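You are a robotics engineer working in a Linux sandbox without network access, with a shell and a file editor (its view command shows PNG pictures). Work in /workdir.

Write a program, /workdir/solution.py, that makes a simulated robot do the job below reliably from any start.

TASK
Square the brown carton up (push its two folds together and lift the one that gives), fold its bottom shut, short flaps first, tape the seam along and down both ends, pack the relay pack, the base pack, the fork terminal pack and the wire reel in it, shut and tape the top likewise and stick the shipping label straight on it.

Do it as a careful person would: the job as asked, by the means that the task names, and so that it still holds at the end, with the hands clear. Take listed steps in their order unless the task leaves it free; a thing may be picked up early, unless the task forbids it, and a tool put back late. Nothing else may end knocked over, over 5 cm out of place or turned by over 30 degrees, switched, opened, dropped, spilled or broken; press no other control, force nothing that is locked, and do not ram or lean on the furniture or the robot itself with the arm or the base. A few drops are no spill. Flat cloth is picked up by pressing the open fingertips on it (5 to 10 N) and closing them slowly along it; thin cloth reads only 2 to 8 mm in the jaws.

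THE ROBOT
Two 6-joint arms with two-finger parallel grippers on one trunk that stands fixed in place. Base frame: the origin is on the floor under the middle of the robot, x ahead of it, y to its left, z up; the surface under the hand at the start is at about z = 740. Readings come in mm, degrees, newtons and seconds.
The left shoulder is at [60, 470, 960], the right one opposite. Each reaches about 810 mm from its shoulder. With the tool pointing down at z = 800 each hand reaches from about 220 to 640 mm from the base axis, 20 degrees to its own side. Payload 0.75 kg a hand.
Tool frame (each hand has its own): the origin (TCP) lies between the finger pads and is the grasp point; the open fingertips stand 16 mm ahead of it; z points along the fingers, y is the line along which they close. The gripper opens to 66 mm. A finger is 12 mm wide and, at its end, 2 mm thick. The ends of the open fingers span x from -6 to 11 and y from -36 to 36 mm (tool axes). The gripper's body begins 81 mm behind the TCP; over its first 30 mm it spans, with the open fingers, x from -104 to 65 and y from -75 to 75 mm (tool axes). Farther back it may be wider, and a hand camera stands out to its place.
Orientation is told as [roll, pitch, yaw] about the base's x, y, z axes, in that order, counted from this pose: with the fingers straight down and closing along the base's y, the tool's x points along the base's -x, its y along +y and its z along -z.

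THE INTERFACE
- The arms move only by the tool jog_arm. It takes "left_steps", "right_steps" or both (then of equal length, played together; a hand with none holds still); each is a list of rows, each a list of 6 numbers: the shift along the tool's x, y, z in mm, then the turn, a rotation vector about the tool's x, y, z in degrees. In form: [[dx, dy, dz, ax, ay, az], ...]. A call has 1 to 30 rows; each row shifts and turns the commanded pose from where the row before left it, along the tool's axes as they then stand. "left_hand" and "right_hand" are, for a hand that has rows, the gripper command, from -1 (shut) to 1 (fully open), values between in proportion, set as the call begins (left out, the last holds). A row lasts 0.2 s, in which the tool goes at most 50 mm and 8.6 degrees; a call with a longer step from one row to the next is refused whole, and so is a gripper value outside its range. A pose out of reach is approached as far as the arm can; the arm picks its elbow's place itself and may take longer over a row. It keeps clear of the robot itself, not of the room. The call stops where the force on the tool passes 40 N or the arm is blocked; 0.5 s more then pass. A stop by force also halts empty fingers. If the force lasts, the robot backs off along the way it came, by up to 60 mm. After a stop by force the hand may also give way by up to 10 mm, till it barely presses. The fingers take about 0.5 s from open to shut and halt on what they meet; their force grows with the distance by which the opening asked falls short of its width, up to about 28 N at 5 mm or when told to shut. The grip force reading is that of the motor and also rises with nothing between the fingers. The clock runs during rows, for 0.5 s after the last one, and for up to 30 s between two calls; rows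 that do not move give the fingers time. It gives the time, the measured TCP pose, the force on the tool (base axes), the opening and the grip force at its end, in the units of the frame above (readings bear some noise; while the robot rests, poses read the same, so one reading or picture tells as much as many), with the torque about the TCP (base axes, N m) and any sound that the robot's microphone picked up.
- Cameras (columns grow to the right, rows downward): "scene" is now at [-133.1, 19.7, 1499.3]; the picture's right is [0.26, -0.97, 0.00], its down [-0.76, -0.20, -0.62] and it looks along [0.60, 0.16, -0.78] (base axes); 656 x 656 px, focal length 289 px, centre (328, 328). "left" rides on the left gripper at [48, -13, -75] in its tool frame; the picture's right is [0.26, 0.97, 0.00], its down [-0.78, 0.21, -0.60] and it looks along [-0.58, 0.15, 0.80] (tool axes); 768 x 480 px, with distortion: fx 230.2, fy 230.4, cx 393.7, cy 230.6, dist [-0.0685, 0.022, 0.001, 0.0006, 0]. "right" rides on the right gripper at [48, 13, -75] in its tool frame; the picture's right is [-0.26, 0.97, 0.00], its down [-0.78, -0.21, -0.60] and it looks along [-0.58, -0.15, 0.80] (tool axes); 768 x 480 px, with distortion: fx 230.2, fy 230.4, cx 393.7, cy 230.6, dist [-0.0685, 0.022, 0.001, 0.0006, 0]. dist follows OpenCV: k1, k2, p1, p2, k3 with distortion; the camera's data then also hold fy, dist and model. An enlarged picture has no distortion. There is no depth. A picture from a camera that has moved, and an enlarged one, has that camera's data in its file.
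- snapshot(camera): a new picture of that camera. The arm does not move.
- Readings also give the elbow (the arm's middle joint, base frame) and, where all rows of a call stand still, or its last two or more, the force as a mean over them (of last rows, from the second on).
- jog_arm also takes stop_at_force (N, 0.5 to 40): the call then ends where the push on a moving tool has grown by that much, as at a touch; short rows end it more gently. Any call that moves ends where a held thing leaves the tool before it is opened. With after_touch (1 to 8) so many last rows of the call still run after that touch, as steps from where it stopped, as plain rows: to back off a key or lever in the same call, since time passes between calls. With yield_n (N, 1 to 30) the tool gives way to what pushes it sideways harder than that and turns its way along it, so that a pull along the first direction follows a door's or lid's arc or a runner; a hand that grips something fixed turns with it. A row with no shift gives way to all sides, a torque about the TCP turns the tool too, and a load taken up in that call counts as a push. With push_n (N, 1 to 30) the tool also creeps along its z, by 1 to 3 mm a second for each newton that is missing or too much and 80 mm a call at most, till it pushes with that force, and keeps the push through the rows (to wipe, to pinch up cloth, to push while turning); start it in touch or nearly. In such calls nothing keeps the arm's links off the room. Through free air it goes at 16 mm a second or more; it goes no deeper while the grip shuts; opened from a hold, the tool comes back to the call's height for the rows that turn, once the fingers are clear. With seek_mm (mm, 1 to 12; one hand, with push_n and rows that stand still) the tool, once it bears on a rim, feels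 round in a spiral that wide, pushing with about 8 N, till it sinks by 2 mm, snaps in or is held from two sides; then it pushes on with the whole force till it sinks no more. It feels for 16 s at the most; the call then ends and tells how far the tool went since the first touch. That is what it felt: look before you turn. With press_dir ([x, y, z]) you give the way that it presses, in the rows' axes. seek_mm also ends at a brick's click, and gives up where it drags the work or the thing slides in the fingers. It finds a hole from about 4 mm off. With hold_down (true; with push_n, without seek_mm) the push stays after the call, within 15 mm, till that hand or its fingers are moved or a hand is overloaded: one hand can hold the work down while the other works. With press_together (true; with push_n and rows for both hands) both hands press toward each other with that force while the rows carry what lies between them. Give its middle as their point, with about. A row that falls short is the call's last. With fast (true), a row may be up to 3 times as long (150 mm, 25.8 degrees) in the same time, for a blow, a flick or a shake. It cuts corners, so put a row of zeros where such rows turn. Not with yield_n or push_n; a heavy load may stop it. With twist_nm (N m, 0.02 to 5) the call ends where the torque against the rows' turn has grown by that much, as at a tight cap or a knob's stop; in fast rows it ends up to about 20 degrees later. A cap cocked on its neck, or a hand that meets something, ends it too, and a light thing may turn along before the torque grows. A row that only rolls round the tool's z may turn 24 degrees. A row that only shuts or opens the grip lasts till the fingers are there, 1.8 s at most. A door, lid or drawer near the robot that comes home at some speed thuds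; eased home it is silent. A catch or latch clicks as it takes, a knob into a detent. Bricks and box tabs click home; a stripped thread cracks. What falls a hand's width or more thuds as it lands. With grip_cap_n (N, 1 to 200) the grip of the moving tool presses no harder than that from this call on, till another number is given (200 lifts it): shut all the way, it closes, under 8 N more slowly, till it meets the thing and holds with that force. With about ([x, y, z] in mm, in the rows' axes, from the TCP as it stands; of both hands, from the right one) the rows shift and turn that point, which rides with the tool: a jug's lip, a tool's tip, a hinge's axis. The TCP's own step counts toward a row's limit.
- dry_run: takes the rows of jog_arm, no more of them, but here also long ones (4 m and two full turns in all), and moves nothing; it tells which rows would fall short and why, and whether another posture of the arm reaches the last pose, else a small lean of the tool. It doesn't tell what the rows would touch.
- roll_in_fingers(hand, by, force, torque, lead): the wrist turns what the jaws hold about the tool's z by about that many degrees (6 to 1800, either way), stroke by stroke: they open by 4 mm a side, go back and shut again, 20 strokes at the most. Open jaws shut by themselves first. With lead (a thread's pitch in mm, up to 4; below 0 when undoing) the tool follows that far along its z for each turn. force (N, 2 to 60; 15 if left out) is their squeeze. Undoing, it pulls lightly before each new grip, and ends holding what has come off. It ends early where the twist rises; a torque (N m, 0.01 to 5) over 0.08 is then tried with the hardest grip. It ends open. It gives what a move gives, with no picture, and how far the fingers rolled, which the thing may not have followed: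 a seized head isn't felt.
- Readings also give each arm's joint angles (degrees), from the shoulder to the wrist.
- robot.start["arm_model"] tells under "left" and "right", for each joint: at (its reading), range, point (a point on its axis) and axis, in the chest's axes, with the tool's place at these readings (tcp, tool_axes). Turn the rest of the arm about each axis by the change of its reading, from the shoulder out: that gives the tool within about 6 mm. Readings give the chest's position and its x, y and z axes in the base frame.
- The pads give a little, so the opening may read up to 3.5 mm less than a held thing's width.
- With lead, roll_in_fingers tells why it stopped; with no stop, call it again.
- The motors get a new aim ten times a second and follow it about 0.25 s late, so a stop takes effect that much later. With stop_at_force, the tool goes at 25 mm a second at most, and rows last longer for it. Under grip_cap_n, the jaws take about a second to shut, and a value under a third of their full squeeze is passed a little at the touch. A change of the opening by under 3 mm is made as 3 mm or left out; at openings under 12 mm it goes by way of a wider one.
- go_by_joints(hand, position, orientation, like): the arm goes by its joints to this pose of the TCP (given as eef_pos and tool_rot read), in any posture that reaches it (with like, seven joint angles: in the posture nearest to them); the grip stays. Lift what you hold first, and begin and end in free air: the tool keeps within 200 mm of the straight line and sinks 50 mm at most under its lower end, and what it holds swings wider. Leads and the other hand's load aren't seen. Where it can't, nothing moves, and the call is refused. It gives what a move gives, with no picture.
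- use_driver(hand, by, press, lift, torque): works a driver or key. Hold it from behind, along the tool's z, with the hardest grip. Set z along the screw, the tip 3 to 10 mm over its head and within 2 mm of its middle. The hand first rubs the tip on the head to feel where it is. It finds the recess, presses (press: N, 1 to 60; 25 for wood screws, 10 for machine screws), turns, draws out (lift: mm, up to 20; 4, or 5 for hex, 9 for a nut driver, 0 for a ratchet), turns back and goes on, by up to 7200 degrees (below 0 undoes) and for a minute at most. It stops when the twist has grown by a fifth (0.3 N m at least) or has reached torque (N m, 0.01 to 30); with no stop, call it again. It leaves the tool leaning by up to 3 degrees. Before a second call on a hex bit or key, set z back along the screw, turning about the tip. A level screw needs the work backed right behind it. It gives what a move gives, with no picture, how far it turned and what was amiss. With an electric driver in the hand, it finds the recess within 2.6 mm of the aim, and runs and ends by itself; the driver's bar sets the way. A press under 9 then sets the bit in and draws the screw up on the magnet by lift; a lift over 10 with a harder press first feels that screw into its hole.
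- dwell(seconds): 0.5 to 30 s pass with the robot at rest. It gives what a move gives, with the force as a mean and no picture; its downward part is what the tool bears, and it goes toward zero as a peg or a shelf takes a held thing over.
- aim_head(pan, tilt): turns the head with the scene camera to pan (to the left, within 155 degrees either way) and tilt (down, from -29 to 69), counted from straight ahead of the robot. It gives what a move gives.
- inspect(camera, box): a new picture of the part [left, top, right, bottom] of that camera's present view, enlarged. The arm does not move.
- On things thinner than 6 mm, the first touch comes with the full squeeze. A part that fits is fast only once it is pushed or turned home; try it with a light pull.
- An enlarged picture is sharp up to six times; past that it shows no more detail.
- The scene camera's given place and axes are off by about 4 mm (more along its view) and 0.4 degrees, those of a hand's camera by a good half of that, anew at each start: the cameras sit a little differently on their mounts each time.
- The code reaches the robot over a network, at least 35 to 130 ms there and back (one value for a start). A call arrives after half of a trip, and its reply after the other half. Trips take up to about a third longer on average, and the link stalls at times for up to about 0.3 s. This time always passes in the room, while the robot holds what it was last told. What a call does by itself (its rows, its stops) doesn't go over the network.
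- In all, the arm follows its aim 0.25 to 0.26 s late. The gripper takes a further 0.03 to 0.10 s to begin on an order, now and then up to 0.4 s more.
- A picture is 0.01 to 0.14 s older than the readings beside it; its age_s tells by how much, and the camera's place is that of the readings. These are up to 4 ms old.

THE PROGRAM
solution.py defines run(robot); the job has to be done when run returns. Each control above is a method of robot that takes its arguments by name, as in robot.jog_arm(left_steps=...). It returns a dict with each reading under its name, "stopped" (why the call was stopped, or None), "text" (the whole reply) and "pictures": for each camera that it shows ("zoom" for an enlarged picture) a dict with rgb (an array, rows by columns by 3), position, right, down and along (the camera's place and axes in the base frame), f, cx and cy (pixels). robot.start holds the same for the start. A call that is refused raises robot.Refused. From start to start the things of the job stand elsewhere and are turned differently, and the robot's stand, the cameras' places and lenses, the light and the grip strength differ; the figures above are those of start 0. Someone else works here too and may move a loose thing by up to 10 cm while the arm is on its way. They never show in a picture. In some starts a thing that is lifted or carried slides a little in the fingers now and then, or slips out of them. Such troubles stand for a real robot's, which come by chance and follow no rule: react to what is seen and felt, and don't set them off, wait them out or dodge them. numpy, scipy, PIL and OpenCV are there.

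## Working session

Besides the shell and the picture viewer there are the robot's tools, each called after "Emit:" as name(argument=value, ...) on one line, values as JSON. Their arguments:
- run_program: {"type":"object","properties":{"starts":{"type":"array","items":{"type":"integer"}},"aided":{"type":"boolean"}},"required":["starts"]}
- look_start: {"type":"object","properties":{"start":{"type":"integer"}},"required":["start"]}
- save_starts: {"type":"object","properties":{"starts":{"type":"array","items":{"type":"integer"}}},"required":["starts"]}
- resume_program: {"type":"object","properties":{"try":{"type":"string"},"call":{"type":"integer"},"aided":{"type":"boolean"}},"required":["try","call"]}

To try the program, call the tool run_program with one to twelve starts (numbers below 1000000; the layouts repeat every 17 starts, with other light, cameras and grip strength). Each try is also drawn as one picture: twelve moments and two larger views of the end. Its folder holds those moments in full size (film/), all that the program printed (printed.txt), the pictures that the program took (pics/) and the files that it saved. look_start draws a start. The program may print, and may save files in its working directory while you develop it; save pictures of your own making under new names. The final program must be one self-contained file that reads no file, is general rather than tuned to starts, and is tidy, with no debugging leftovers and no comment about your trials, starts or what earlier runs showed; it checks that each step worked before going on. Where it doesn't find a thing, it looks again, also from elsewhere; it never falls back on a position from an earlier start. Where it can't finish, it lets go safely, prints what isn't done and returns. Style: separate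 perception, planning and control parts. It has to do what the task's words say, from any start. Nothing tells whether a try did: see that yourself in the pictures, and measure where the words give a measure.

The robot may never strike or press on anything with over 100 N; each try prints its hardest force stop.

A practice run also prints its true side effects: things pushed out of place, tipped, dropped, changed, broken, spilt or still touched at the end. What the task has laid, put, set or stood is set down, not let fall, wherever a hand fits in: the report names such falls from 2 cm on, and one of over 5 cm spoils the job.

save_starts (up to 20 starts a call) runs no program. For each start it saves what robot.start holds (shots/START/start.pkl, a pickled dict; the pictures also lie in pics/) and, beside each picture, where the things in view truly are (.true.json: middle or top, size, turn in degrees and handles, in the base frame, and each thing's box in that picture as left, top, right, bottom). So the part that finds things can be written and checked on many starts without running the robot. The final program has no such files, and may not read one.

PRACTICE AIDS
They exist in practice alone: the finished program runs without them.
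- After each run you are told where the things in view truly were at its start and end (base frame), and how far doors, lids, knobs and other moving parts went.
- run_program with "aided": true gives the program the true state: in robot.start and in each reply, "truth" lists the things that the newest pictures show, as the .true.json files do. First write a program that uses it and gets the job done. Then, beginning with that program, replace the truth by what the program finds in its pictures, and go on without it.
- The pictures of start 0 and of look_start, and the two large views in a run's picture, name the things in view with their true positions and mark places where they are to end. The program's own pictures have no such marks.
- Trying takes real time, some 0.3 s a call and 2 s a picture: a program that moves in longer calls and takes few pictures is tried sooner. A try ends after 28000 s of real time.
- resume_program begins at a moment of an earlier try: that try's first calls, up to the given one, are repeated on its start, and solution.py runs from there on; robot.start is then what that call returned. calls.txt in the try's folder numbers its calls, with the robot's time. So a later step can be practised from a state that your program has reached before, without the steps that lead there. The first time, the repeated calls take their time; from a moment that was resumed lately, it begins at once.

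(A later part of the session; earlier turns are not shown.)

```bash
cd /workdir; cat src/60_job.py
```

```text
# ----------------------------------------------------------------------------------------------
# The job
# ----------------------------------------------------------------------------------------------

class Job:
    """Each step looks, returns True if its work is seen to be done, and otherwise makes one attempt at it."""

    def __init__(self, link):
        self.robot = Robot(link)
        self.eyes = Eyes(self.robot)
        self.bench = self.label = self.gun = self.gun_home = self.hold = self.sleeve = self.carton = None
        self.items = {}
        self.attempt = 0
        self.is_far_end_taped = False

    def steps(self):
        return [("looking over the table", self.look_over_table, 3),
                ("making room for the carton", self.make_room, 16),
                ("drawing the carton to the middle", self.draw_carton_in, 7),
                ("squaring the carton up", self.square_up, 6),
                ("standing the carton up", self.stand_carton_up, 4),
                *self.sealing_steps("bottom"),
                ("turning the carton over", self.turn_over, 4),
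                ("spreading the top flaps", self.spread_flaps, 5),
                *((f"packing the {name}", functools.partial(self.pack, name), 8) for name in PACKING),
                *self.sealing_steps("top"),
                ("sticking the label on", self.stick_label, 4),
                ("pressing the label down", self.press_label, 3)]

    def sealing_steps(self, end):
        return [(f"placing the carton to shut its {end}", self.place_for_sealing, 5),
                (f"folding the short {end} flaps", self.fold_short_flaps, 5),
                (f"folding the long {end} flaps", self.fold_long_flaps, 4),
                (f"taping the {end}", self.tape, 8)]

    def persist(self, step, attempts):
        reason = Setback("it did not come out right")
        for attempt in range(attempts):
            self.attempt = attempt
            try:
                if step():
                    return
            except Setback as setback:
                reason = setback
                self.back_off()
        raise reason

    def back_off(self):
        self.robot.let_go(TABLE + 280)

    def is_placed(self, pose, goal):
        return is_near(pose, goal, 10 + 3 * self.attempt, 4 + 2 * self.attempt)

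    @property
    def fixed(self):
        return fixtures(self.bench, self.label, self.gun)

    @property
    def obstacles(self):
        return self.fixed + list(self.items.values())

    def look_over_table(self):
        robot, eyes = self.robot, self.eyes
        robot.lift(SIDE, TABLE + 260)
        robot.park()
        robot.start_cameras()
        sleeve = eyes.sleeve()
        self.calibrate_on(sleeve.pose, eyes.bench(sleeve))
        self.sleeve, self.gun, self.label = eyes.sleeve(), eyes.lying_gun(), eyes.fed_label()
        self.bench, self.gun_home = eyes.bench(self.sleeve), self.gun
        self.items = {name: eyes.item(name, self.gun) for name in ITEMS}
        return True

    def calibrate_on(self, flat, bench):
        robot = self.robot
        region = place(flat, block((-190, 190), (-330, 180), (0,)))
        scene, sightings = robot.look("scene", region), []
        for hand, arm in robot.arms.items():
            for joints in viewing_postures(hand, robot.mounts[hand], region.mean(0), 7):
                robot.swing(hand, route_between(hand, arm.goal, joints, TABLE + 160))
                robot.wait(0.5)
                sightings.append((hand, arm.joints, robot.look(hand, region)))
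            robot.park(hand)
        fit, mounts, offsets = calibrate(scene, spot_of(flat), sightings, robot.mounts, bench.near)
        require(fit, "flat carton", 0.4, 0.88 - 0.05 * self.attempt)
        robot.adopt_calibration(mounts, offsets, sightings)

    def find_item(self, name):
        """Looks for an item and tells whether it is where it was thought to be."""
        before = self.items[name].pose
        self.items[name] = self.eyes.item(name, self.gun, self.carton, before)
        return is_same_place(ITEMS[name], self.items[name].pose, before, 3)

    def take_item(self, name, hand, grasp, onward, above, waiting=TABLE + 85):
        robot = self.robot
        way = way_in(grasp)
        robot.approach({hand: way + onward}, above)
        robot.move({hand: [raised(way[0], waiting)]}, FAST, {hand: 66})
        robot.settle(hand)
        if not self.eyes.is_item_at(name, self.carton, self.items[name].pose, hand):
            raise Setback(f"the {name} was moved")
        robot.move({hand: way}, SLOW)
        robot.take(hand, name, self.items[name].size[1], squeeze=9)

    def make_room(self):
        robot = self.robot
        flat = Thing(self.sleeve.pose @ shift(y=-75), (254, 372, 12))
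        for name in sorted(self.items, key=lambda name: -self.items[name].pose[1, 3]):
            others = [thing for other, thing in self.items.items() if other != name]
            if not plan_setting_aside(self.items[name], self.bench, others, self.fixed + [flat]):
                continue
            self.find_item(name)
            plan = plan_setting_aside(self.items[name], self.bench, others, self.fixed + [flat])
            if plan:
                hand, grasp, path = plan
                robot.park(other_hand(hand))
                self.take_item(name, hand, grasp, path, TABLE + 120)
                robot.move({hand: path[:-2]})
                robot.move({hand: path[-2:]}, SLOW)
                robot.grip({hand: 66})
                robot.move({hand: [path[-1] @ shift(z=-35), raised(path[-1] @ shift(z=-45), TABLE + 130)]})
                self.items[name] = Thing(on_table(*path[-1][:2, 3], 0), self.items[name].size)
                self.find_item(name)
                return False
        robot.park()
        return all([self.find_item(name) for name in self.items])

    def draw_carton_in(self):
        robot = self.robot
        self.sleeve = self.eyes.sleeve(self.sleeve)
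        goal = squaring_place(self.bench, self.obstacles)
        if is_near(self.sleeve.pose, goal, 8 + 2 * self.attempt, 2 + self.attempt):
            return True
        way = dragging_way(self.sleeve.pose, dragging_goal(self.sleeve.pose, goal, self.obstacles), self.obstacles)
        paths = dragging_paths(way)
        robot.approach(paths, TABLE + 120)
        robot.move(part_of(paths, 0, 1), grip=dict.fromkeys(paths, 66))
        errors = {hand: robot.feel_down(hand, path[1].pose[2, 3]) for hand, path in paths.items()}
        robot.move(part_of(corrected(paths, errors), 1), SLOW)
        robot.lift(paths, TABLE + 150)
        self.sleeve = self.sleeve._replace(pose=way[-1])
        return False

    def square_up(self):
        self.sleeve = self.eyes.sleeve(self.sleeve)
        if self.sleeve.rise > 74:
            return True
        if self.attempt:
            self.persist(self.draw_carton_in, 7)
        self.lift_fold(self.sleeve)
        self.sleeve = self.eyes.sleeve(self.sleeve._replace(rise=35))
        if self.sleeve.rise < 20:
            raise Setback("the fold did not stay up")
        self.bend_past_square(self.sleeve)
        return False

    def lift_fold(self, sleeve):
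        """Fingertips that bear hard on the table would stick there, so its height is felt first."""
        robot = self.robot
        closing, ajar = closing_in_paths(sleeve), Sleeve(sleeve.pose, max(AJAR, sleeve.rise))
        lifting, flat = lifting_paths(*ajar), closing_in_paths(Sleeve(sleeve.pose, FLAT_RISE))
        robot.approach({hand: flat[hand][:1] + closing[hand] + lifting[hand] for hand in SIDE}, TABLE + 190)
        robot.move(part_of(flat, 0, 1), grip=dict.fromkeys(SIDE, 50))
        robot.settle(*SIDE)
        errors = {hand: robot.feel_down(hand, path[-1].pose[2, 3]) for hand, path in flat.items()}
        closing, lifting = corrected(closing, errors), corrected(lifting, errors)
        robot.move(part_of(closing, 0, 1), SLOW)
        robot.settle(*SIDE)
        robot.move(closing, CREEP)
        for push in (17, 23, 29):
            robot.move(corrected(by_hand([pushing_folds(*ajar, push)]), errors), CREEP)
            if has_given(self.eyes.close_up(ajar.pose, sleeve_shape(ajar.rise), 50), ajar):
                break
        else:
            robot.move({hand: path[:1:-1] for hand, path in closing.items()}, CREEP)
            raise Setback("neither fold gives")
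        robot.move(lifting, 6)
        robot.wait(12)
        robot.move({"left": [Press(lifting["left"][-1].pose, -3 * Z)],
                    "right": [shift(*sleeve.pose[:3, 1] * -130) @ robot.arms["right"].aim]}, 10)

    def bend_past_square(self, sleeve):
        """Card springs back, so the walls are held well past upright until their creases have set."""
        robot, left = self.robot, self.robot.arms["left"]
        rising = [astride_fold(*sleeve) @ shift(z=-45), astride_fold(*sleeve), *raising_path(*sleeve, 96)]
        robot.lift(["right"], TABLE + 170)
        robot.approach({"right": rising + raising_path(sleeve.pose, 96, WALL_OVERBEND)}, TABLE + 170)
        robot.move({"right": rising[:1]}, grip={"right": 26})
        for _ in range(3):
            robot.move({"right": rising}, SLOW)
            sleeve = self.eyes.sleeve(sleeve._replace(rise=90))
            rising = raising_path(*sleeve, 99)[-1:]
            if sleeve.rise > 87:
                break
        robot.move({"left": [shift(0, out, up) @ left.aim for out, up in ((20, 15), (25, 70), (140, 190))]})
        robot.move({"right": raising_path(sleeve.pose, 99, WALL_OVERBEND)}, 10)
        robot.wait(CREASE_SECONDS)
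        robot.move({"right": [*(astride_fold(sleeve.pose, rise, 149) for rise in steps(WALL_OVERBEND, 80, 10)),
                              astride_fold(sleeve.pose, 60, 240)]}, 10)
        self.sleeve = sleeve._replace(rise=85)

    def see_carton(self):
        self.carton = self.eyes.carton(self.carton)
        return self.carton

    def carry_between_hands(self, paths, goal):
        robot = self.robot
        coming, carrying, going = paths
        robot.approach({hand: coming[hand] + carrying[hand] for hand in SIDE}, TABLE + 200)
        robot.move(coming, grip=dict.fromkeys(SIDE, 66))
        robot.settle(*SIDE)
        robot.move(carrying, 12)
        self.carton = goal
        robot.move(going, 12)

    def carry_by_flaps(self, goal, hold_seconds=0.5):
        robot = self.robot
        paths = carrying_paths(self.carton, goal)
        above = self.carton.rim[2, 3] + 100
        robot.lift(SIDE, above)
        robot.approach(paths, above)
        robot.move(part_of(paths, 0, 1), grip=dict.fromkeys(SIDE, 55))
        robot.move(part_of(paths, 1, 2), 12)
        robot.grip(dict.fromkeys(SIDE, 0), 15)
        if not all(1 < arm.opening < 9 for arm in robot.arms.values()):
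            raise Setback("a long flap is not between the fingers")
        robot.move(part_of(paths, 2, -1), 10)
        self.carton = self.carton._replace(pose=goal.pose)
        robot.wait(hold_seconds)
        robot.grip(dict.fromkeys(SIDE, 55))
        robot.move(part_of(paths, -1))
        robot.lift(SIDE, above)
        robot.park()

    def stand_carton_up(self):
        with contextlib.suppress(Setback):
            if self.carton and np.abs(self.see_carton().flaps).max() < 30:
                return True
        self.persist(self.square_up, 4)
        goal = Carton(standing_place(self.bench, self.obstacles), False, OPEN)
        self.carry_between_hands(standing_up_paths(self.sleeve, goal), goal)
        return False

    def place_for_sealing(self):
        carton = self.see_carton()
        goal = carton._replace(pose=sealing_place(carton, self.bench, self.obstacles, self.label))
        if self.is_placed(carton.pose, goal.pose):
            return True
        self.carry_by_flaps(goal)
        return False

    def fold_short_flaps(self):
        robot, carton = self.robot, self.see_carton()
        if min(carton.short_flaps) > 84 - 4 * self.attempt:
            return True
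        paths = short_flap_paths(carton.rim)
        above = carton.rim[2, 3] + 100
        robot.approach(paths, above)
        robot.move(part_of(paths, 0, 2), grip=dict.fromkeys(SIDE, 60))
        robot.move(part_of(paths, 2), SLOW)
        robot.grip(dict.fromkeys(SIDE, 21), 12)
        robot.wait(CREASE_SECONDS)
        near, far = (CREASE_SHARE * short_flap_bend(carton.rim, arm.pose, arm.opening) for arm in robot.arms.values())
        self.carton = carton.with_short_flaps(far, near)
        robot.grip(dict.fromkeys(SIDE, 60))
        robot.lift(SIDE, above)
        robot.park()
        return False

    def fold_long_flaps(self):
        """The flaps would spring up again, so the left hand stays on them."""
        robot, carton = self.robot, self.see_carton()
        above = carton.rim[2, 3] + 85
        if min(carton.long_flaps) < 80:
            paths = long_flap_paths(carton)
            robot.approach({**paths, "left": paths["left"] + holding_path(carton.rim)}, above)
            robot.move(part_of(paths, 0, 2), grip=dict.fromkeys(SIDE, 66))
            robot.move(part_of(paths, 2), SLOW)
            self.carton = carton.with_long_flaps(CREASED, CREASED)
            robot.wait(CREASE_SECONDS)
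            robot.move({"left": holding_path(carton.rim)[:1], "right": [Press(paths["right"][-1].pose, -8 * Z)]}, 12)
            carton = self.eyes.carton(carton._replace(flaps=(90, CREASED, 90, 90)))
        else:
            robot.approach({"left": holding_path(carton.rim)}, above)
        holding = holding_path(carton.rim)
        robot.move({"left": holding[:2]}, grip={"left": 50})
        robot.settle("left")
        robot.move({"left": holding[2:]}, SLOW)
        robot.lift(["right"], above)
        robot.park("right")
        carton = self.eyes.carton(carton._replace(flaps=SHUT))
        if min(carton.long_flaps) < 80:
            raise Setback("the long flaps are not held down")
        self.carton = carton
        return True

    def tape(self):
        robot, aside = self.robot, (0, 0, 5, -5, 9, -9)[self.attempt % 6]
        if not robot.arms["left"].force.any():
            carton = self.see_carton()
            if self.is_far_end_taped and not tape_gaps(self.eyes.view_of(carton), carton):
                self.gun, self.is_far_end_taped = self.eyes.lying_gun(self.gun), False
                return True
            self.persist(self.fold_long_flaps, 3)
        self.take_gun()
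        for _ in range(2):
            self.show_gun(place(gun_beside(self.carton), ROLLER))
            self.adopt_hold(self.seen_hold())
            if is_near(self.hold, GUN_HANGING, 10, 6):
                break
        self.run_tape(aside)
        robot.put_back("right")
        robot.lift(["right"], TABLE + 150)
        robot.park("right")
        return False

    def take_gun(self):
        robot, arm = self.robot, self.robot.arms["right"]
        self.gun = gun = self.eyes.lying_gun(self.gun)
        grasp = gun @ GUN_TAKEN
        robot.swing("right", route_between("right", arm.goal, postures("right", shift(z=110) @ grasp)[0], TABLE + 120))
        robot.move({"right": [shift(z=60) @ grasp]}, grip={"right": 55})
        robot.settle("right")
        self.gun = self.eyes.lying_gun(gun)
        if not is_near(gun, self.gun, 8, 6):
            raise Setback("the tape gun was moved")
        error = shift(z=robot.feel_down("right", TABLE + 1))
        robot.move({"right": [error @ grasp]}, SLOW)
        robot.settle("right")
        robot.take("right", "tape gun", GUN_WIDTH, 14, 5)
        self.adopt_hold(GUN_HANGING)
        robot.move({"right": [shift(z=110) @ grasp]}, SLOW)
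        robot.grip({"right": 0})
        if abs(arm.opening - GUN_WIDTH) > 5:
            raise Setback("the tape gun has turned in the fingers")
        robot.move({"right": [shift(z=190) @ grasp]})
        self.gun = self.gun_home
        arm.taken_at = nearest_posture("right", error @ self.gun @ shift(-GUN_CREEP) @ GUN_TAKEN, arm.taken_at)

    def adopt_hold(self, hold):
        arm = self.robot.arms["right"]
        self.hold = hold
        arm.load, arm.contact = (GUN_WEIGHT, place(inverse(hold), 20 * X)), place(inverse(hold), ROLLER)

    def seen_hold(self):
        """The gun turns in the fingers under its weight and when it is pressed."""
        arm = self.robot.arms["right"]
        rough = arm.pose @ inverse(self.hold)
        return inverse(fit_held_gun(self.eyes.close_up(rough, GUN_WITH_TAPE, 45), rough)) @ arm.pose

    def show_gun(self, roller):
        self.robot.sweep("right", postures("right", showing_gun(roller, self.robot.mounts["scene"]) @ self.hold)[0])

    def roller_stray(self):
        """How far to the left of its place in the hold the roller has swung."""
        with contextlib.suppress(Setback):
            return -place(self.hold @ inverse(self.seen_hold()), ROLLER)[2]
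        return 0

    def run_tape(self, aside):
        """Tape is heard to rip off the roll as it is laid, and to snap where the strip ends."""
        robot, rim = self.robot, self.carton.rim
        above = rim[2, 3] + 70
        beside = shift(z=above - TABLE - 200) @ gun_beside(self.carton) @ self.hold
        strokes = tape_strokes(rim, self.hold, aside)
        robot.move({"right": [beside]}, FAST)
        robot.sweep("right", postures("right", strokes["far end"].coming[0])[0])
        heard = self.roll(strokes["far end"]).split("snap")[-1]
        self.show_gun(place(rim, (HALF_LENGTH + 10, 0, 50)))
        strokes = tape_strokes(rim, self.hold, aside, self.roller_stray())
        robot.sweep("right", postures("right", strokes["first stretch"].coming[0])[1])
        heard_on_top = self.roll(strokes["first stretch"])
        if "rip" not in heard_on_top:
            raise Setback("no tape was laid on the seam")
        self.is_far_end_taped |= "rip" in heard and "snap" not in heard_on_top
        robot.move({"left": steadying_path(rim)}, 12)
        self.roll(strokes["second stretch"])
        self.roll(strokes["near end"])
        robot.lift(["left"], above)
        robot.park("left")
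        robot.move({"right": [rolling_gun(rim, x, 70, 58) @ self.hold for x in (-HALF_LENGTH - 20, 40)]})
        robot.sweep("right", postures("right", beside)[0])

    def roll(self, stroke):
        """The right hand follows as the gun gives in its fingers, and the left one takes up the push on a wall."""
        robot, (left, right) = self.robot, self.robot.arms.values()
        if stroke.coming:
            robot.move({"right": stroke.coming}, 12)
            robot.settle("right", tolerance=3)
        (start, push), (end, _) = stroke.rolling
        resting, bracing = (Press(left.aim, left.force - share * push * (1, 1, 0)) for share in (0, 1))
        heard = robot.move({"right": [Press(start, push)], "left": [bracing]}, 6)
        given = shift(*stroke.give * np.clip((right.free_aim() - right.aim)[:3, 3] @ push / length(push), -15, 15))
        heard += robot.move({"right": [Press(given @ start, push), Press(given @ end, push)]}, 6)
        if stroke.going:
            heard += robot.move({"right": stroke.going, "left": [resting]}, 6)
        return heard

    def turn_over(self):
        if not self.carton.is_upright:
            goal = Carton(packing_place(self.bench, self.fixed, self.items), True, OPEN)
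            self.carry_between_hands(turning_over_paths(self.see_carton(), goal), goal)
            self.robot.lift(SIDE, TABLE + 210)
        return bool(self.see_carton())

    def spread_flaps(self):
        carton = self.see_carton()
        goal = carton._replace(pose=packing_place(self.bench, self.fixed, self.items))
        if self.is_placed(carton.pose, goal.pose):
            goal = carton
            if max(carton.long_flaps) < -30:
                return True
        self.carry_by_flaps(goal.with_long_flaps(FLAP_SPREAD, FLAP_SPREAD), CREASE_SECONDS)
        self.carton = goal.with_long_flaps(FLAP_SPREAD * CREASE_SHARE, FLAP_SPREAD * CREASE_SHARE)
        return False

    def is_packed(self, name):
        carton, berth = self.see_carton(), PACKING[name]
        try:
            self.find_item(name)
        except Setback:
            if share_in_carton(self.eyes.view_of(carton), ITEMS[name], carton) > berth.least_share:
                return True
            raise
        pose, slack = self.items[name].pose, berth.slack + self.attempt ** 3 / 8
        return carton.holds(pose) and abs(carton.local(pose)[0] - berth.position[0]) < slack

    def pack(self, name):
        if self.is_packed(name):
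            del self.items[name]
            return True
        robot, carton, thing = self.robot, self.carton, self.items[name]
        grasp, path = plan_packing(name, thing, carton, [other for other in self.obstacles if other is not thing])
        above = TABLE + OVER_FLAPS
        self.take_item(name, "left", grasp, path, above, above if carton.holds(thing.pose) else TABLE + 85)
        robot.move({"left": path[:-3]})
        robot.settle("left", tolerance=2)
        robot.move({"left": path[-3:]}, SLOW)
        if not is_near(robot.arms["left"].pose, path[-1].pose, 26, 15):
            raise Setback(f"the {name} does not go down into the carton")
        robot.grip({"left": min(66, thing.size[1] + 8)})
        self.items[name] = Thing(carton.pose @ shift(*PACKING[name].position) @ rz(90), thing.size)
        over = lowering_path(name, thing, carton)[0]
        robot.move({"left": [path[-1].pose @ shift(z=-45)]}, SLOW)
        robot.move({"left": [over, shift(y=200) @ over]}, FAST)
        robot.park()
        return False

    def stick_label(self):
        robot = self.robot
        self.label = self.eyes.fed_label(self.label)
        peeling, laying = peeling_path(self.label), laying_path(self.see_carton())
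        robot.approach({"left": peeling + laying}, TABLE + 150)
        robot.move({"left": peeling[:2]}, grip={"left": 40})
        robot.settle("left")
        robot.move({"left": peeling[2:3]}, 6)
        robot.take("left", "label", 0, 10)
        robot.move({"left": peeling[3:]}, 6)
        robot.move({"left": laying[:2]})
        if self.eyes.is_label_fed(self.label):
            robot.grip({"left": 40})
            raise Setback("the label has stayed on its feeder")
        robot.settle("left")
        robot.move({"left": laying[2:-2]}, CREEP)
        robot.grip({"left": 8})
        robot.move({"left": laying[-2:]}, 6)
        robot.lift(["left"], TABLE + 180)
        robot.park()
        return True

    def press_label(self):
        robot, carton = self.robot, self.see_carton()
        path = dabbing_path(fit_stuck_label(self.eyes.view_of(carton), carton))
        robot.approach({"left": path}, TABLE + 170)
        robot.move({"left": path[:1]}, grip={"left": 56})
        robot.move({"left": path}, 6)
        robot.lift(["left"], TABLE + 180)
        robot.park()
        carton = self.see_carton()
        if not is_near(fit_stuck_label(self.eyes.view_of(carton), carton), carton.rim @ LABEL_PLACE, 45, 8):
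            raise Setback("the label does not lie straight")
        return True
```

```bash
cd /workdir; cat src/50_control.py src/55_eyes.py src/90_run.py
```

```text
# ----------------------------------------------------------------------------------------------
# Control
# ----------------------------------------------------------------------------------------------

FRICTION_LAG = np.array([0.2, 0.22, 0.17, 0.12, 0.11, 0.28])
LAG_PER_TORQUE = 0.067
SAG_PER_TORQUE = np.array([0, 0.161, 0.148, 0.39, 0.43, 0])
JOINT_YIELD = np.degrees(1 / np.array([60, 250, 220, 25, 37, 12]))
PARKED = np.array([-8.0, -25, 105, 0, 85, 0])
HEAD_PAN, HEAD_TILT = -8, 54
FAST, BRISK, SLOW, CREEP = 35, 18, 8, 4


class Arm:
    """What is known of one arm: where it is meant to be, what it was told, and how its readings err."""

    def __init__(self, hand, reading):
        self.hand = hand
        self.offset = np.zeros(6)
        self.trim = np.zeros(6)
        self.contact = np.zeros(3)
        self.load = (0, np.zeros(3))
        self.taken_at = None
        self.update(reading)
        self.adopt_reading()

    def update(self, reading):
        turn = Rotation.from_euler("xyz", reading[f"{self.hand}_tool_rot"], degrees=True).as_matrix()
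        self.tcp = make_pose(reading[f"{self.hand}_eef_pos"], turn) @ ry(180)
        self.read_joints = np.delete(reading[f"{self.hand}_joint angles"], 2)
        self.opening = reading[f"{self.hand}_opening"]

    def adopt_reading(self):
        self.goal, self.force, self.sent, self.fallen_short = self.joints, np.zeros(3), self.tcp, 0

    def unload(self):
        self.contact, self.load, self.taken_at = np.zeros(3), (0, np.zeros(3)), None

    @property
    def is_holding(self):
        return self.taken_at is not None

    @property
    def joints(self):
        return self.read_joints + self.offset

    @property
    def pose(self):
        return hand_pose(self.hand, self.joints)

    @property
    def aim(self):
        return hand_pose(self.hand, self.goal)

    def free_aim(self):
        """The aim, moved along the force to where the hand was held up."""
        way = self.force / max(length(self.force), 1e-9)
        return shift(*way * (way @ (place(self.pose, self.contact) - place(self.aim, self.contact)))) @ self.aim

    def shortfall(self):
        return length(place(self.pose, self.contact) - place(self.free_aim(), self.contact))

    def command(self, joints, force, direction):
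        """The TCP pose to ask for, so that the soft joints get to their angles and press with a force."""
        give = JOINT_YIELD * (lever_arms(self.hand, joints, self.contact) @ force
                              + lever_arms(self.hand, joints, self.load[1]) @ Z * self.load[0])
        weight = weight_torques(self.hand, joints)
        lag = (FRICTION_LAG + LAG_PER_TORQUE * np.abs(weight)) * direction
        asked = joints - self.offset + self.trim + give + lag - SAG_PER_TORQUE * weight
        return hand_pose(self.hand, asked) @ inverse(TIPS_FROM_TCP)

    def commands(self, track, start):
        """The TCP poses for a track of joint angles and forces, ending at rest."""
        poses, direction = [], np.zeros(6)
        for joints, force in track:
            direction = np.clip(direction + (joints - start) / 0.12, -1, 1)
            poses.append(self.command(joints, force, direction))
            start = joints
        return poses + [poses[-1], self.command(*track[-1], 0)]


class Robot:
    """Moves the hands to true poses and takes pictures with true camera poses."""

    def __init__(self, link):
        self.link = link
        self.arms = {hand: Arm(hand, link.start) for hand in SIDE}
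        self.lenses = {}
        self.mounts = {}

    def call(self, tool, **arguments):
        reply = getattr(self.link, tool)(**arguments)
        if "left_eef_pos" in reply:
            for arm in self.arms.values():
                arm.update(reply)
        return reply

    def wait(self, seconds):
        self.call("dwell", seconds=seconds)

    def start_cameras(self):
        self.call("aim_head", pan=HEAD_PAN, tilt=HEAD_TILT)
        for name in ("scene", "left", "right"):
            picture = self.call("snapshot", camera=name)["pictures"][name]
            carrier = self.arms[name].tcp @ TIPS_FROM_TCP if name in SIDE else np.eye(4)
            self.mounts[name] = inverse(carrier) @ camera_pose(picture)
            self.lenses[name] = View(picture, camera_pose(picture))
        self.lenses["scene"].cast = self.lenses["scene"].table_colours()

    def adopt_calibration(self, mounts, offsets, sightings):
        self.mounts = mounts
        for hand, arm in self.arms.items():
            arm.offset, arm.goal = arm.offset + offsets[hand], arm.goal + offsets[hand]
            self.lenses[hand].cast = np.median([view.table_colours() for name, _, view in sightings if name == hand], 0)

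    def aim_head(self, pan, tilt):
        lens = self.lenses["scene"]
        correction = inverse(lens.camera) @ self.mounts["scene"]
        self.call("aim_head", pan=pan, tilt=tilt)
        lens.camera = camera_pose(self.call("snapshot", camera="scene")["pictures"]["scene"])
        self.mounts["scene"] = lens.camera @ correction

    @contextlib.contextmanager
    def head_turned(self):
        self.aim_head(HEAD_PAN + 10, HEAD_TILT + 10)
        try:
            yield
        finally:
            self.aim_head(HEAD_PAN, HEAD_TILT)

    def look(self, name, points):
        """An enlarged view, by one camera, of the region that some points span."""
        camera = (self.arms[name].pose if name in SIDE else np.eye(4)) @ self.mounts[name]
        lens = self.lenses[name]
        pixels = lens.pixels(np.reshape(points, (-1, 3)), camera)
        size = np.array(lens.rgb.shape[1::-1])
        low = np.clip(pixels.min(0), 0, size - 60)
        high = np.clip(pixels.max(0), low + 60, size)
        reply = self.call("inspect", camera=name, box=[int(edge) for edge in (*low, *high)])
        return View(reply["pictures"]["zoom"], camera, lens.cast)

    def follow(self, tracks, grip=None, starts=None, **options):
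        """Plays tracks of equal length and returns what was heard on the way."""
        poses = {hand: self.arms[hand].commands(track, starts[hand] if starts else self.arms[hand].goal)
                 for hand, track in tracks.items()}
        for hand, width in (grip or {}).items():
            options[f"{hand}_hand"] = width / 33 - 1
            if width:
                self.arms[hand].unload()
        heard = ""
        while any(poses.values()):
            poses = split_long_rows({hand: [self.arms[hand].sent, *path] for hand, path in poses.items()})
            rows = {f"{hand}_steps": [step_between(*pair).tolist() for pair in itertools.pairwise(path[:31])]
                    for hand, path in poses.items()}
            reply = self.call("jog_arm", **rows, **options)
            short = re.search(r"out of reach.*?row (\d+)", reply["text"])
            played = int(short[1]) if short else 30
            for hand, path in poses.items():
                self.arms[hand].sent = path[:played + 1][-1]
            played = min(played, self.check_reply(reply, tracks))
            poses = {hand: path[played + 1:] for hand, path in poses.items()}
            heard += "".join(line for line in reply["text"].splitlines() if line.startswith("heard"))
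        for hand, track in tracks.items():
            self.arms[hand].goal, self.arms[hand].force = track[-1]
        return heard

    def check_reply(self, reply, moved):
        """How many rows were played. Card that slides out of open fingers stops a call too, but does no harm."""
        stop = reply["stopped"] or ""
        slid_out = re.search(r"row (\d+).*held thing left", stop)
        if slid_out and not any(self.arms[hand].is_holding for hand in moved):
            for arm in self.arms.values():
                arm.sent = arm.tcp
            return int(slid_out[1]) - 1
        shortfalls = re.findall(r"(left|right) hand out of.*?short by ([\d.]+) mm and ([\d.]+)", reply["text"])
        for hand, *shortfall in shortfalls:
            self.arms[hand].fallen_short += max(map(float, shortfall))
        if stop or any(self.arms[hand].fallen_short > 8 for hand in moved):
            for hand in SIDE if stop else moved:
                self.arms[hand].adopt_reading()
                if slid_out:
                    self.arms[hand].unload()
            if not stop:
                raise OutOfReach("a hand did not get along its way")
            raise Setback("something slipped from the fingers" if slid_out else "a hand was stopped on its way")
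        return 30

    def move(self, paths, speed=BRISK, grip=None):
        """Moves hands together in straight lines through their waypoints, by `speed` mm a row."""
        starts = {hand: (self.arms[hand].goal, self.arms[hand].force) for hand in paths}
        return self.follow(straight_tracks(starts, paths, speed), grip)

    def sweep(self, hand, joints):
        """Takes a loaded hand gently to another posture, with its point of contact on a straight line."""
        arm = self.arms[hand]
        try:
            self.follow(sweeping_track(hand, arm.goal, joints, arm.contact))
        except OutOfReach:
            for between, _ in sweeping_track(hand, arm.goal, joints, arm.contact)[hand][3:-3:4]:
                with contextlib.suppress(OutOfReach):
                    self.swing(hand, [between], splits=0)
            self.swing(hand, [joints])
        if np.abs(arm.joints - arm.goal).max() > 40:
            arm.adopt_reading()
            raise Setback(f"the {hand} wrist did not turn as planned")

    def leave(self, paths, speed=BRISK, grip=None):
        """Moves hands off what they pressed on, dropping the trim that the load called for."""
        for hand in paths:
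            self.arms[hand].trim = np.zeros(6)
        self.move(paths, speed, grip)

    def swing(self, hand, route, splits=2):
        """Moves a hand through sets of joint angles, in smaller steps where a step is refused."""
        arm = self.arms[hand]
        for joints in route:
            arm.trim, arm.force = np.zeros(6), np.zeros(3)
            tcp = arm.command(joints, arm.force, 0)
            turn = Rotation.from_matrix((tcp @ ry(180))[:3, :3]).as_euler("xyz", degrees=True)
            try:
                reply = self.call("go_by_joints", hand=hand, position=tcp[:3, 3].tolist(), orientation=turn.tolist(),
                                  like=np.insert(joints - arm.offset, 2, 0).tolist())
            except self.link.Refused as refusal:
                if not splits:
                    raise OutOfReach(f"the {hand} arm cannot take up its posture") from refusal
                self.swing(hand, [(arm.goal + joints) / 2, joints], splits - 1)
            else:
                arm.goal, arm.sent, arm.fallen_short = joints, tcp, 0
                self.check_reply(reply, [hand])

    def settle(self, *hands, tolerance=1.5):
        """Trims away what hands have fallen short by, but not along the way in which they press."""
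        for _ in range(4):
            arms = [arm for arm in map(self.arms.get, hands) if arm.shortfall() > tolerance]
            if not arms:
                return
            for arm in arms:
                wanted = nearest_posture(arm.hand, arm.free_aim(), arm.goal)
                arm.trim = np.clip(arm.trim + 0.7 * (wanted - arm.joints), -4, 4)
            self.follow({arm.hand: [(arm.goal, arm.force)] for arm in arms},
                        starts={arm.hand: arm.joints for arm in arms})

    def feel_down(self, hand, height):
        """Lowers the fingertips by small steps onto something, and tells how far above its height they read."""
        arm = self.arms[hand]
        for above in range(4, -21, -4):
            self.move({hand: [shift(z=height + above - arm.aim[2, 3]) @ arm.aim]}, SLOW)
            if arm.pose[2, 3] - arm.aim[2, 3] > 3.5:
                return arm.pose[2, 3] - height
        raise Setback(f"the {hand} hand feels nothing under it")

    def grip(self, widths, squeeze=200):
        tracks = {hand: [(self.arms[hand].goal, self.arms[hand].force)] * (2 if squeeze > 30 else 7)
                  for hand in widths}
        self.follow(tracks, widths, grip_cap_n=squeeze)

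    def take(self, hand, what, width, squeeze=200, tolerance=8):
        self.grip({hand: 0}, squeeze)
        if abs(self.arms[hand].opening - width) > tolerance:
            raise Setback(f"the {what} is not between the fingers")
        self.arms[hand].taken_at = self.arms[hand].goal

    def approach(self, paths, above):
        """Swings hands to over the start of their paths, in postures that suit the whole of them."""
        for hand, path in paths.items():
            joints = best_posture(hand, [raised(pose_of(path[0]), above), *path])
            self.swing(hand, route_between(hand, self.arms[hand].goal, joints, above))

    def lift(self, hands, above, speed=BRISK):
        self.move({hand: [raised(self.arms[hand].aim, above)] for hand in hands}, speed)

    def park(self, *hands):
        """Swings raised hands out of the scene camera's way."""
        for hand in hands or SIDE:
            if length(self.arms[hand].goal - PARKED) > 12:
                self.swing(hand, route_by_parking(self.arms[hand].goal, PARKED))

    def put_back(self, hand):
        """Takes what a hand holds over the carton's height and sets it down where it was taken from."""
        arm = self.arms[hand]
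        taken = hand_pose(hand, arm.taken_at)
        if not is_near(arm.aim, shift(z=arm.aim[2, 3] - taken[2, 3]) @ taken, 10, 10):
            with contextlib.suppress(OutOfReach):
                self.leave({hand: [shift(z=max(1, TABLE + OVER_FLAPS - place(arm.aim, arm.contact)[2])) @ arm.aim]})
            self.sweep(hand, nearest_posture(hand, shift(z=OVER_FLAPS - 15) @ taken, arm.taken_at))
            self.move({hand: [shift(z=110) @ taken]})
        self.move({hand: [shift(z=2) @ taken]}, SLOW)
        arm.unload()
        self.move({hand: [shift(z=-2) @ taken]}, SLOW)
        self.grip({hand: min(66, arm.opening + 34)})
        self.move({hand: [taken @ shift(z=-45)]})

    def let_go(self, above):
        """Puts back what is held, draws the hands off and parks them, as far as each of these can be done."""
        for hand, arm in self.arms.items():
            for _ in range(2):
                with contextlib.suppress(Setback):
                    if arm.is_holding:
                        self.put_back(hand)
        for hand, arm in self.arms.items():
            for back, up in ((25, 10), (0, 30), (50, 0)):
                with contextlib.suppress(Setback):
                    if lowest_point(arm.aim) < above and not arm.is_holding:
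                        self.grip({hand: min(66, arm.opening + 20)})
                        clear = shift(z=up) @ arm.aim @ shift(z=-back)
                        self.leave({hand: [clear, raised(clear, above)]})
                    self.park(hand)
                    break


class Eyes:
    """Takes the pictures in which things are found, and looks again from elsewhere where one is missed."""

    WHOLE_TABLE = block((200, 760), (-820, 520), (TABLE,))

    def __init__(self, robot):
        self.robot = robot
        self.near_edge = 0

    def overview(self):
        return self.robot.look("scene", self.WHOLE_TABLE)

    def close_up(self, pose, shape, margin, camera="scene"):
        points = place(pose, np.reshape(shape, (-1, 3)))
        return self.robot.look(camera, points[:, None] + block((-margin, margin), (-margin, margin), (0,)))

    def find(self, fit, spot, expected):
        """Fits a thing where it is expected, else where it is spotted, at last with the head turned."""
        def look():
            if expected is not None:
                with contextlib.suppress(Setback):
                    return fit(expected)
            return fit(spot(self.overview()))

        with contextlib.suppress(Setback):
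            return look()
        with self.robot.head_turned():
            return look()

    def item_near(self, name, carton, pose, camera="scene"):
        around = carton if carton and carton.holds(pose) else None
        return fit_item(self.close_up(pose, 20 * Z, 85, camera), ITEMS[name], pose, around)

    def item(self, name, gun, carton=None, expected=None):
        known = shape_of(*place(gun, GUN), *(carton.bodies() if carton else ()))
        return self.find(functools.partial(self.item_near, name, carton),
                         lambda view: spot_item(view, ITEMS[name], known), expected)

    def is_item_at(self, name, carton, pose, hand):
        """A hand over an item may hide it from the scene camera, but then sees it with its own."""
        for camera, slack in (("scene", 3), (hand, 12)):
            with contextlib.suppress(Setback):
                if is_same_place(ITEMS[name], self.item_near(name, carton, pose, camera).pose, pose, slack):
                    return True
        return False

    def fed_label(self, expected=None):
        return self.find(lambda pose: fit_fed_label(self.close_up(pose, FEEDER, 55), pose), spot_feeder, expected)

    def lying_gun(self, expected=None):
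        return self.find(lambda pose: fit_lying_gun(self.close_up(pose, GUN, 50), pose), spot_gun, expected)

    def sleeve(self, expected=None):
        def fit(rough):
            return fit_sleeve(self.close_up(rough.pose, sleeve_shape(rough.rise), 60), rough, self.near_edge)

        return self.find(fit, lambda view: spot_sleeve(view, self.near_edge), expected)

    def bench(self, sleeve):
        bench = find_bench(self.overview(), place(sleeve.pose, FLAT_CARTON))
        self.near_edge = bench.near
        return bench

    def view_of(self, carton):
        return self.close_up(np.eye(4), carton.bodies(), 60)

    def carton(self, expected):
        return self.find(lambda rough: fit_carton(self.view_of(rough), rough, self.near_edge),
                         lambda view: spot_carton(view, expected, self.near_edge), expected)

    def is_label_fed(self, label):
        spots = place(label, block(range(0, 50, 2), range(-30, 31, 2), (FEEDER_HEIGHT,)))
        return colour_share(self.close_up(label, FEEDER, 55), "white", spots) > 0.4


def run(robot):
    job = Job(robot)
    remaining = job.steps()
    while remaining:
        name, step, attempts = remaining[0]
        try:
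            job.persist(step, attempts)
        except Setback as setback:
            print(f"Stopped while {name}: {setback}. Not done: {', '.join(entry[0] for entry in remaining)}.")
            break
        remaining.pop(0)
    job.back_off()
```

```bash
cd /workdir; cat src/35_finding.py src/20_models.py
```

```text
# ----------------------------------------------------------------------------------------------
# Perception: the things of the job
# ----------------------------------------------------------------------------------------------

Thing = namedtuple("Thing", "pose size")
Sleeve = namedtuple("Sleeve", "pose rise")
Bench = namedtuple("Bench", "near far left")
WIDE_REACHES = (50, 30, 20, 12, 8, 5)


def require(fit, what, seen=0.45, agreement=0.8):
    if fit.seen < seen or fit.agreement < agreement:
        raise Setback(f"the {what} is not seen as expected")
    return fit.values


def blobs(mask, least_area):
    contours, _ = cv2.findContours(np.uint8(mask), cv2.RETR_EXTERNAL, cv2.CHAIN_APPROX_SIMPLE)
    return [hull for hull in map(cv2.convexHull, contours) if cv2.contourArea(hull) >= least_area]


def filled(evidence):
    """Counts what a coloured rim encloses, such as a printed label, as part of the thing."""
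    mask = np.zeros(evidence.shape, np.uint8)
    for hull in blobs(evidence > 0.5, 20):
        cv2.fillConvexPoly(mask, hull, 1)
    return np.where(cv2.erode(mask, np.ones((3, 3))) > 0, np.float32(1), evidence)


def without(view, evidence, bodies):
    """The evidence with what belongs to other known bodies struck out."""
    mask = cv2.dilate(silhouette(view.pixels(bodies), evidence.shape), np.ones((9, 9)))
    return np.minimum(evidence, 1 - mask)


def find_bench(view, known):
    """The table's near and left edges, and the foot of the leaflet, which stands below its brown drawings."""
    xs, ys = np.arange(180, 420, 2), np.arange(-500, 600, 2)
    grey = sample(view.colours["grey"], view.pixels(block(xs, ys, (TABLE,))).reshape(len(xs), -1, 2))
    near = np.argmin(np.cumsum(grey[:, ys < 200].mean(1) - 0.42)[xs < 320])
    strip = grey[near + 3:near + 22, ys >= 0].mean(0)
    drawings = without(view, view.evidence("card", "orange"), known) > 0.5
    feet = [view.points(hull[:, 0], TABLE + 22) for hull in blobs(drawings, 100)]
    feet = [foot[:, 0].min() for foot in feet if foot[:, 0].min() > xs[near] + 340 and abs(foot[:, 1].mean()) < 480]
    return Bench(xs[near], min(feet, default=xs[near] + 390), 2 * np.argmax(np.cumsum(strip - 0.6)))


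def spot_item(view, item, known):
    """The rough place of an item in a view of the whole table."""
    evidence = without(view, filled(view.evidence(item.colour, hiding=())), known)
    shape = shape_of(drum(0, 0, item.size[1] / 2, (6, item.size[2])))
    score, spot = slide_to_match(view, np.maximum(evidence, -0.1), shape, (430, 50, 0), 420)
    if score < 3:
        raise Setback(f"nothing {item.colour} is in view")
    return on_table(*spot)


def items_before(view, item, rough):
    """The pixels of other items that lie no farther from the camera than this one."""
    mask, middle = np.zeros(view.rgb.shape[:2], np.uint8), place(rough, item.size[2] / 2 * Z)
    for colour in (other.colour for other in ITEMS.values() if other != item):
        for hull in blobs(view.colours[colour] > 0.5, 20):
            other = view.points(hull[:, 0], middle[2]).mean(0)
            if length(other - view.camera[:3, 3]) < length(middle - view.camera[:3, 3]) + 15:
                cv2.fillConvexPoly(mask, hull, 1)
    return mask > 0


def fit_item(view, item, rough, carton=None):
    """An item's place in a close view, with its size as it lies. Other items or a carton's near end may hide some."""
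    floor = rough[2, 3] - TABLE
    evidence = view.evidence(item.colour, hiding=() if item.is_round or carton else ("dark",))
    shown = ~items_before(view, item, rough)
    if carton:
        shown &= silhouette(view.pixels(carton.bodies()[6:8]), evidence.shape) == 0
    if item.is_round:
        ringed = evidence - cv2.blur(evidence, (45, 45)) + 2 * cv2.blur(view.colours["dark"], (45, 45)) * (evidence > 0)
        spot = best_match(view, evidence + ringed, REEL_DISC + floor * Z, [(*rough[:2, 3], 0)], 30)
        x, y, _ = require(fit_on_table(view, evidence * shown, REEL_DISC + floor * Z, spot), "reel", 0.45, 0.6)
        return Thing(on_table(x, y, 0, floor), item.size)
    evidence, fits = filled(evidence) * shown, {}
    spots = [spot_of(rough) + (0, 0, turn) for turn in ([0] if carton else range(0, 180, 15))]
    for size in (item.size, *(tuple(np.take(item.size, order)) for order in ((0, 2, 1), (1, 2, 0)))):
        shape = box_shape(*size) + floor * Z
        fits[size] = fit_on_table(view, evidence, shape, best_match(view, evidence, shape, spots, 40))
    size = max(fits, key=lambda size: fits[size].agreement + (0.3 if carton else 0.1) * (size == item.size))
    return Thing(on_table(*require(fits[size], f"{item.colour} pack", 0.2, 0.7), floor), size)


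def is_same_place(item, pose, other, slack):
    turn = 0 if item.is_round else wrap(yaw_of(pose) - yaw_of(other), 180)
    return length(pose[:3, 3] - other[:3, 3]) < slack and abs(turn) < slack + 2


def colour_share(view, colour, points):
    return float(sample(view.colours[colour], view.pixels(points)[None]).mean())


def share_in_carton(view, item, carton):
    """How much of the carton's mouth shows an item's colour."""
    mouth = place(carton.rim, block(range(-60, HALF_LENGTH, 2), range(4 - HALF_WIDTH, HALF_WIDTH - 4, 2), (0,)))
    return colour_share(view, item.colour, mouth)


def spot_feeder(view):
    behind_base = silhouette(view.pixels(shape_of(block((330, 900), (-900, 700), (TABLE,)))), view.rgb.shape[:2])
    return on_table(*best_match(view, view.colours["slate"] * behind_base - 0.25, FEEDER, [(560, 80, 0)], 220))


def label_evidence(view):
    return cv2.morphologyEx(view.evidence("white", hiding=()), cv2.MORPH_CLOSE, np.ones((7, 7)))


def fit_fed_label(view, rough):
    """The label on its feeder; its x points from the overhanging end to the other."""
    spots = [(*rough[:2, 3], yaw) for yaw in range(-40, 41, 10)]
    feeder = best_match(view, view.colours["slate"] - 0.25, FEEDER, spots, 50)
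    return on_table(*require(fit_on_table(view, label_evidence(view), FED_LABEL, feeder), "label", agreement=0.7))


def spot_gun(view):
    spots = [(480, -550, yaw) for yaw in range(-180, 180, 15)]
    return on_table(*best_match(view, view.evidence("red", "orange"), GUN + GUN_HEIGHT * Z, spots, 300), GUN_HEIGHT)


def fit_lying_gun(view, rough):
    evidence, shape = view.evidence("red", "orange"), GUN + GUN_HEIGHT * Z
    spot = best_match(view, evidence, shape, [(*rough[:2, 3], yaw_of(rough) + a) for a in (-12, 0, 12)], 30)
    return on_table(*require(fit_on_table(view, evidence, shape, spot), "tape gun", 0.3, 0.6), GUN_HEIGHT)


def fit_held_gun(view, rough):
    layer = Layer(view.evidence("red", "orange"),
                  lambda values: view.pixels(place(rough @ shift(-50) @ from_step(values) @ shift(50), GUN_WITH_TAPE)))
    fit = fit_outlines([layer], np.zeros(6), (8, 3, 10, 6, 8, 2), (120, 80, *WIDE_REACHES))
    return rough @ shift(-50) @ from_step(require(fit, "tape gun in the hand", 0.35, 0.6)) @ shift(50)


def spot_sleeve(view, near_edge):
    """The rough place of the lying carton and the rise of its short walls."""
    evidence = np.minimum(view.evidence("card", hiding=()), card_evidence(view, near_edge))
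    matches = [(*slide_to_match(view, evidence, sleeve_shape(rise), (400, -120, yaw), 300), rise)
               for rise in (FLAT_RISE, 30, 60, 90) for yaw in range(-60, 61, 12)]
    _, spot, rise = max(matches, key=lambda match: match[0])
    return Sleeve(on_table(*spot), rise)


def fit_sleeve(view, rough, near_edge):
    layer = Layer(card_evidence(view, near_edge),
                  lambda values: view.pixels(place(on_table(*values[:3]), sleeve_shape(values[3]))))
    _, spot = slide_to_match(view, layer.evidence, sleeve_shape(rough.rise), spot_of(rough.pose), 40)
    fit = fit_outlines([layer], (*spot, rough.rise), (30, 30, 20, 1 + abs(rough.rise) / 3), WIDE_REACHES)
    *spot, rise = require(fit, "lying carton", 0.3, 0.7)
    return Sleeve(on_table(*spot), rise)


def has_given(view, sleeve):
    """Whether the lifted fold has opened the carton, rather than tilted it as a whole."""
    tilt = (sleeve.rise - FLAT_RISE) * HALF_WIDTH / (HALF_WIDTH + HALF_LENGTH)
    shapes = sleeve_shape(sleeve.rise), place(shift(y=HALF_LENGTH) @ rx(-tilt) @ shift(y=-HALF_LENGTH), FLAT_CARTON)
    evidence = view.evidence("card", hiding=MAY_HIDE_CARD)
    opened, tilted = (fit_on_table(view, evidence, shape, spot_of(sleeve.pose)) for shape in shapes)
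    return opened.agreement > tilted.agreement


def spot_carton(view, carton, near_edge):
    evidence = np.minimum(view.evidence("card", hiding=()), card_evidence(view, near_edge))
    shape = carton._replace(pose=np.eye(4)).bodies()
    spots = [spot_of(carton.pose) + (0, 0, turn) for turn in range(-48, 49, 12)]
    return carton._replace(pose=on_table(*best_match(view, evidence, shape, spots, 200)))


def fit_carton(view, rough, near_edge):
    """The standing carton's place, and the angles of those flaps that show in its outline."""
    def fitted(values):
        return Carton(on_table(*values[:3]), rough.is_upright, tuple(values[4:]))

    def fit_from(guess):
        _, spot = slide_to_match(view, layer.evidence, guess._replace(pose=np.eye(4)).bodies(), spot_of(guess.pose), 30)
        spread = (20, 20, 15, 3, *(2 if angle > 70 else 15 for angle in guess.flaps))
        return fit_outlines([layer], (*spot, 90, *guess.flaps), spread, WIDE_REACHES)

    layer = Layer(card_evidence(view, near_edge), lambda values: view.pixels(fitted(values).bodies(values[3])))
    fit = fit_from(rough)
    if fit.agreement < 0.8:
        others = [fit_from(rough.with_long_flaps(*angles))
                  for angles in ((-40, -40), (0, 0), (0, 54), (54, 0), (54, 54), (90, 90))]
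        fit = max([fit, *others], key=lambda other: other.agreement + 0.06 * (other is fit))
    return fitted(require(fit, "carton", 0.25, 0.7))


def tape_gaps(view, carton):
    """The number of places on the seam and the near end that are no yellower than the card beside them."""
    def yellowness(x, ys, z):
        red, _, blue = np.median(sample(view.rgb, view.pixels(place(carton.rim, block((x,), ys, (z,))))[None])[0], 0)
        return math.log((red + 3) / (blue + 3))

    places = [(x, CARD / 2) for x in range(-102, 103, 12)] + [(-HALF_LENGTH - CARD, z) for z in (-12, -24, -36)]
    return sum(yellowness(x, range(-14, 15), z) - yellowness(x, np.r_[-55:-36, 36:55], z) < 0.2 for x, z in places)


def fit_stuck_label(view, carton):
    """The label's pose on the carton's top."""
    top = place(carton.rim, box_shape(2 * HALF_LENGTH, 2 * HALF_WIDTH, CARD / 2))
    evidence = label_evidence(view) * silhouette(view.pixels(top), view.rgb.shape[:2])
    height = top[..., 2].max() - TABLE
    spot = best_match(view, evidence, LABEL + height * Z, [spot_of(carton.pose)], 60)
    return on_table(*require(fit_on_table(view, evidence, LABEL + height * Z, spot), "stuck label", 0.4, 0.7), height)


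# ----------------------------------------------------------------------------------------------
# What the things look like
# ----------------------------------------------------------------------------------------------

TABLE = 740
HALF_LENGTH, HALF_WIDTH, HALF_HEIGHT, FLAP, CARD = 110, 75, 50.7, 75, 3
SHORT_HINGE_DROP = 3.5
CREASE_SECONDS, CREASE_FORCE, CREASE_SHARE = 18, 3, 0.6
WALL_OVERBEND, FLAP_SPREAD = 137, -75
CREASED = 90 * CREASE_SHARE
OPEN, SHUT = (0, 0, 0, 0), (90, 90, 90, 90)


def on_table(x, y, yaw, height=0):
    return shift(x, y, TABLE + height) @ rz(yaw)


def spot_of(pose):
    return np.array([*pose[:2, 3], yaw_of(pose)])


def carton_shape(corner=90, upper=OPEN, lower=OPEN):
    """Walls and flaps about the carton's middle. Flap angles, inward, are for the +x, +y, -x and -y sides."""
    across = HALF_WIDTH * np.array([cos(corner), sin(corner), 0])
    bodies = []
    for index in range(4):
        is_long = index % 2
        half = HALF_LENGTH if is_long else HALF_WIDTH
        wall = rz(180 * (index // 2)) @ (shift(*across) @ rz(90) if is_long
                                         else shift(HALF_LENGTH) @ rz(corner - 90)) @ shift(CARD / 2)
        faces = (-CARD / 2, CARD / 2)
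        hinge = HALF_HEIGHT - (0 if is_long else SHORT_HINGE_DROP)
        flap = block(faces, (2.3 - half, half - 2.3), (0, FLAP + 0.5))
        bodies.append(place(wall, block(faces, (-half - 1, half + 1), (-hinge, hinge))))
        bodies.append(place(wall @ shift(z=hinge) @ ry(-upper[index]), flap))
        bodies.append(place(wall @ rx(180) @ shift(z=hinge) @ ry(-lower[index]), flap))
    return np.array(bodies)


class Carton(namedtuple("Carton", "pose is_upright flaps")):
    """A squared carton that stands on its open top flaps, or upright on its bottom; `flaps` are the upper ones."""

    @property
    def middle(self):
        return self.pose @ shift(z=HALF_HEIGHT + (CARD / 2 if self.is_upright else FLAP + 0.5))

    @property
    def rim(self):
        """The frame at the height of the long flaps' hinges."""
        return self.middle @ shift(z=HALF_HEIGHT)

    @property
    def short_flaps(self):
        return self.flaps[::2]

    @property
    def long_flaps(self):
        return self.flaps[1::2]

    def with_short_flaps(self, far, near):
        return self._replace(flaps=(far, self.flaps[1], near, self.flaps[3]))

    def with_long_flaps(self, left, right):
        return self._replace(flaps=(self.flaps[0], left, self.flaps[2], right))

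    def local(self, pose):
        return place(inverse(self.pose), pose[:3, 3])

    def holds(self, pose):
        return bool((np.abs(self.local(pose)[:2]) < (HALF_LENGTH, HALF_WIDTH)).all())

    def bodies(self, corner=90):
        cards = place(self.middle, carton_shape(corner, self.flaps, SHUT if self.is_upright else OPEN))
        inside = box_shape(2 * HALF_LENGTH - 10, 2 * HALF_WIDTH, self.local(self.rim)[2] - 10)
        return np.vstack([cards, place(self.pose, inside)])


def sleeve_middle(rise):
    """The middle of a lying carton, from the middle of its lowest wall; its z points to the bottom flaps."""
    return make_pose((0, -HALF_WIDTH * cos(rise), CARD + HALF_WIDTH * sin(rise)), np.column_stack([-Y, Z, -X]))


def sleeve_shape(rise):
    """The carton lying on a long wall, with its short walls risen from the flat by an angle."""
    return place(sleeve_middle(rise), carton_shape(rise))


MAY_HIDE_CARD = ("dark", "blue", "green", "red")
FLAT_RISE = 2
FLAT_CARTON = sleeve_shape(FLAT_RISE)

Item = namedtuple("Item", "colour size is_round")
ITEMS = {"relay pack": Item("blue", (90, 50, 38), False),
         "base pack": Item("green", (82, 52, 34), False),
         "fork terminal pack": Item("red", (66, 46, 30), False),
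         "wire reel": Item("yellow", (56, 56, 36), True)}


def box_shape(long, wide, high):
    return shape_of(block((-long / 2, long / 2), (-wide / 2, wide / 2), (0, high)))


REEL_DISC = shape_of(drum(0, 0, 19.2, (36,)))
LABEL_LENGTH, LABEL_WIDTH, FEEDER_HEIGHT = 114, 76, 75
LABEL = box_shape(LABEL_LENGTH, LABEL_WIDTH, 0.2)
FED_LABEL = LABEL + FEEDER_HEIGHT * Z
FEEDER = box_shape(118, 120, FEEDER_HEIGHT) + 26 * X

GUN_HEIGHT = 29
GUN_HANDLE = np.vstack([block((-154.5, -26), (-23, -8), (-13, 13)), block((-151, -29), (-26.5, -4.5), (-13, 13)),
                        block((-151, -29), (-23, -8), (-17, 17))])
GUN = shape_of(GUN_HANDLE, drum(34, 10.5, 52.2, (-25, 25), 32))
ROLLER, ROLLER_RADIUS = np.array([141.5, -50.5, 0]), 12
GUN_WITH_TAPE = shape_of(*GUN, np.vstack([drum(*ROLLER[:2], ROLLER_RADIUS, (-24, 24), 12),
                                          block((75,), (35,), (-24, 24))]))

HAND_BODY = np.vstack([block((-6, 11), (-36, 36), (0,)), block((-25, 25), (-75, 75), (-97, -127)),
                       block((-104,), (-22, 22), (-106, -151)), block((65,), (-20, 20), (-97,)),
                       block((-35, 35), (-35, 35), (-250,))])
```

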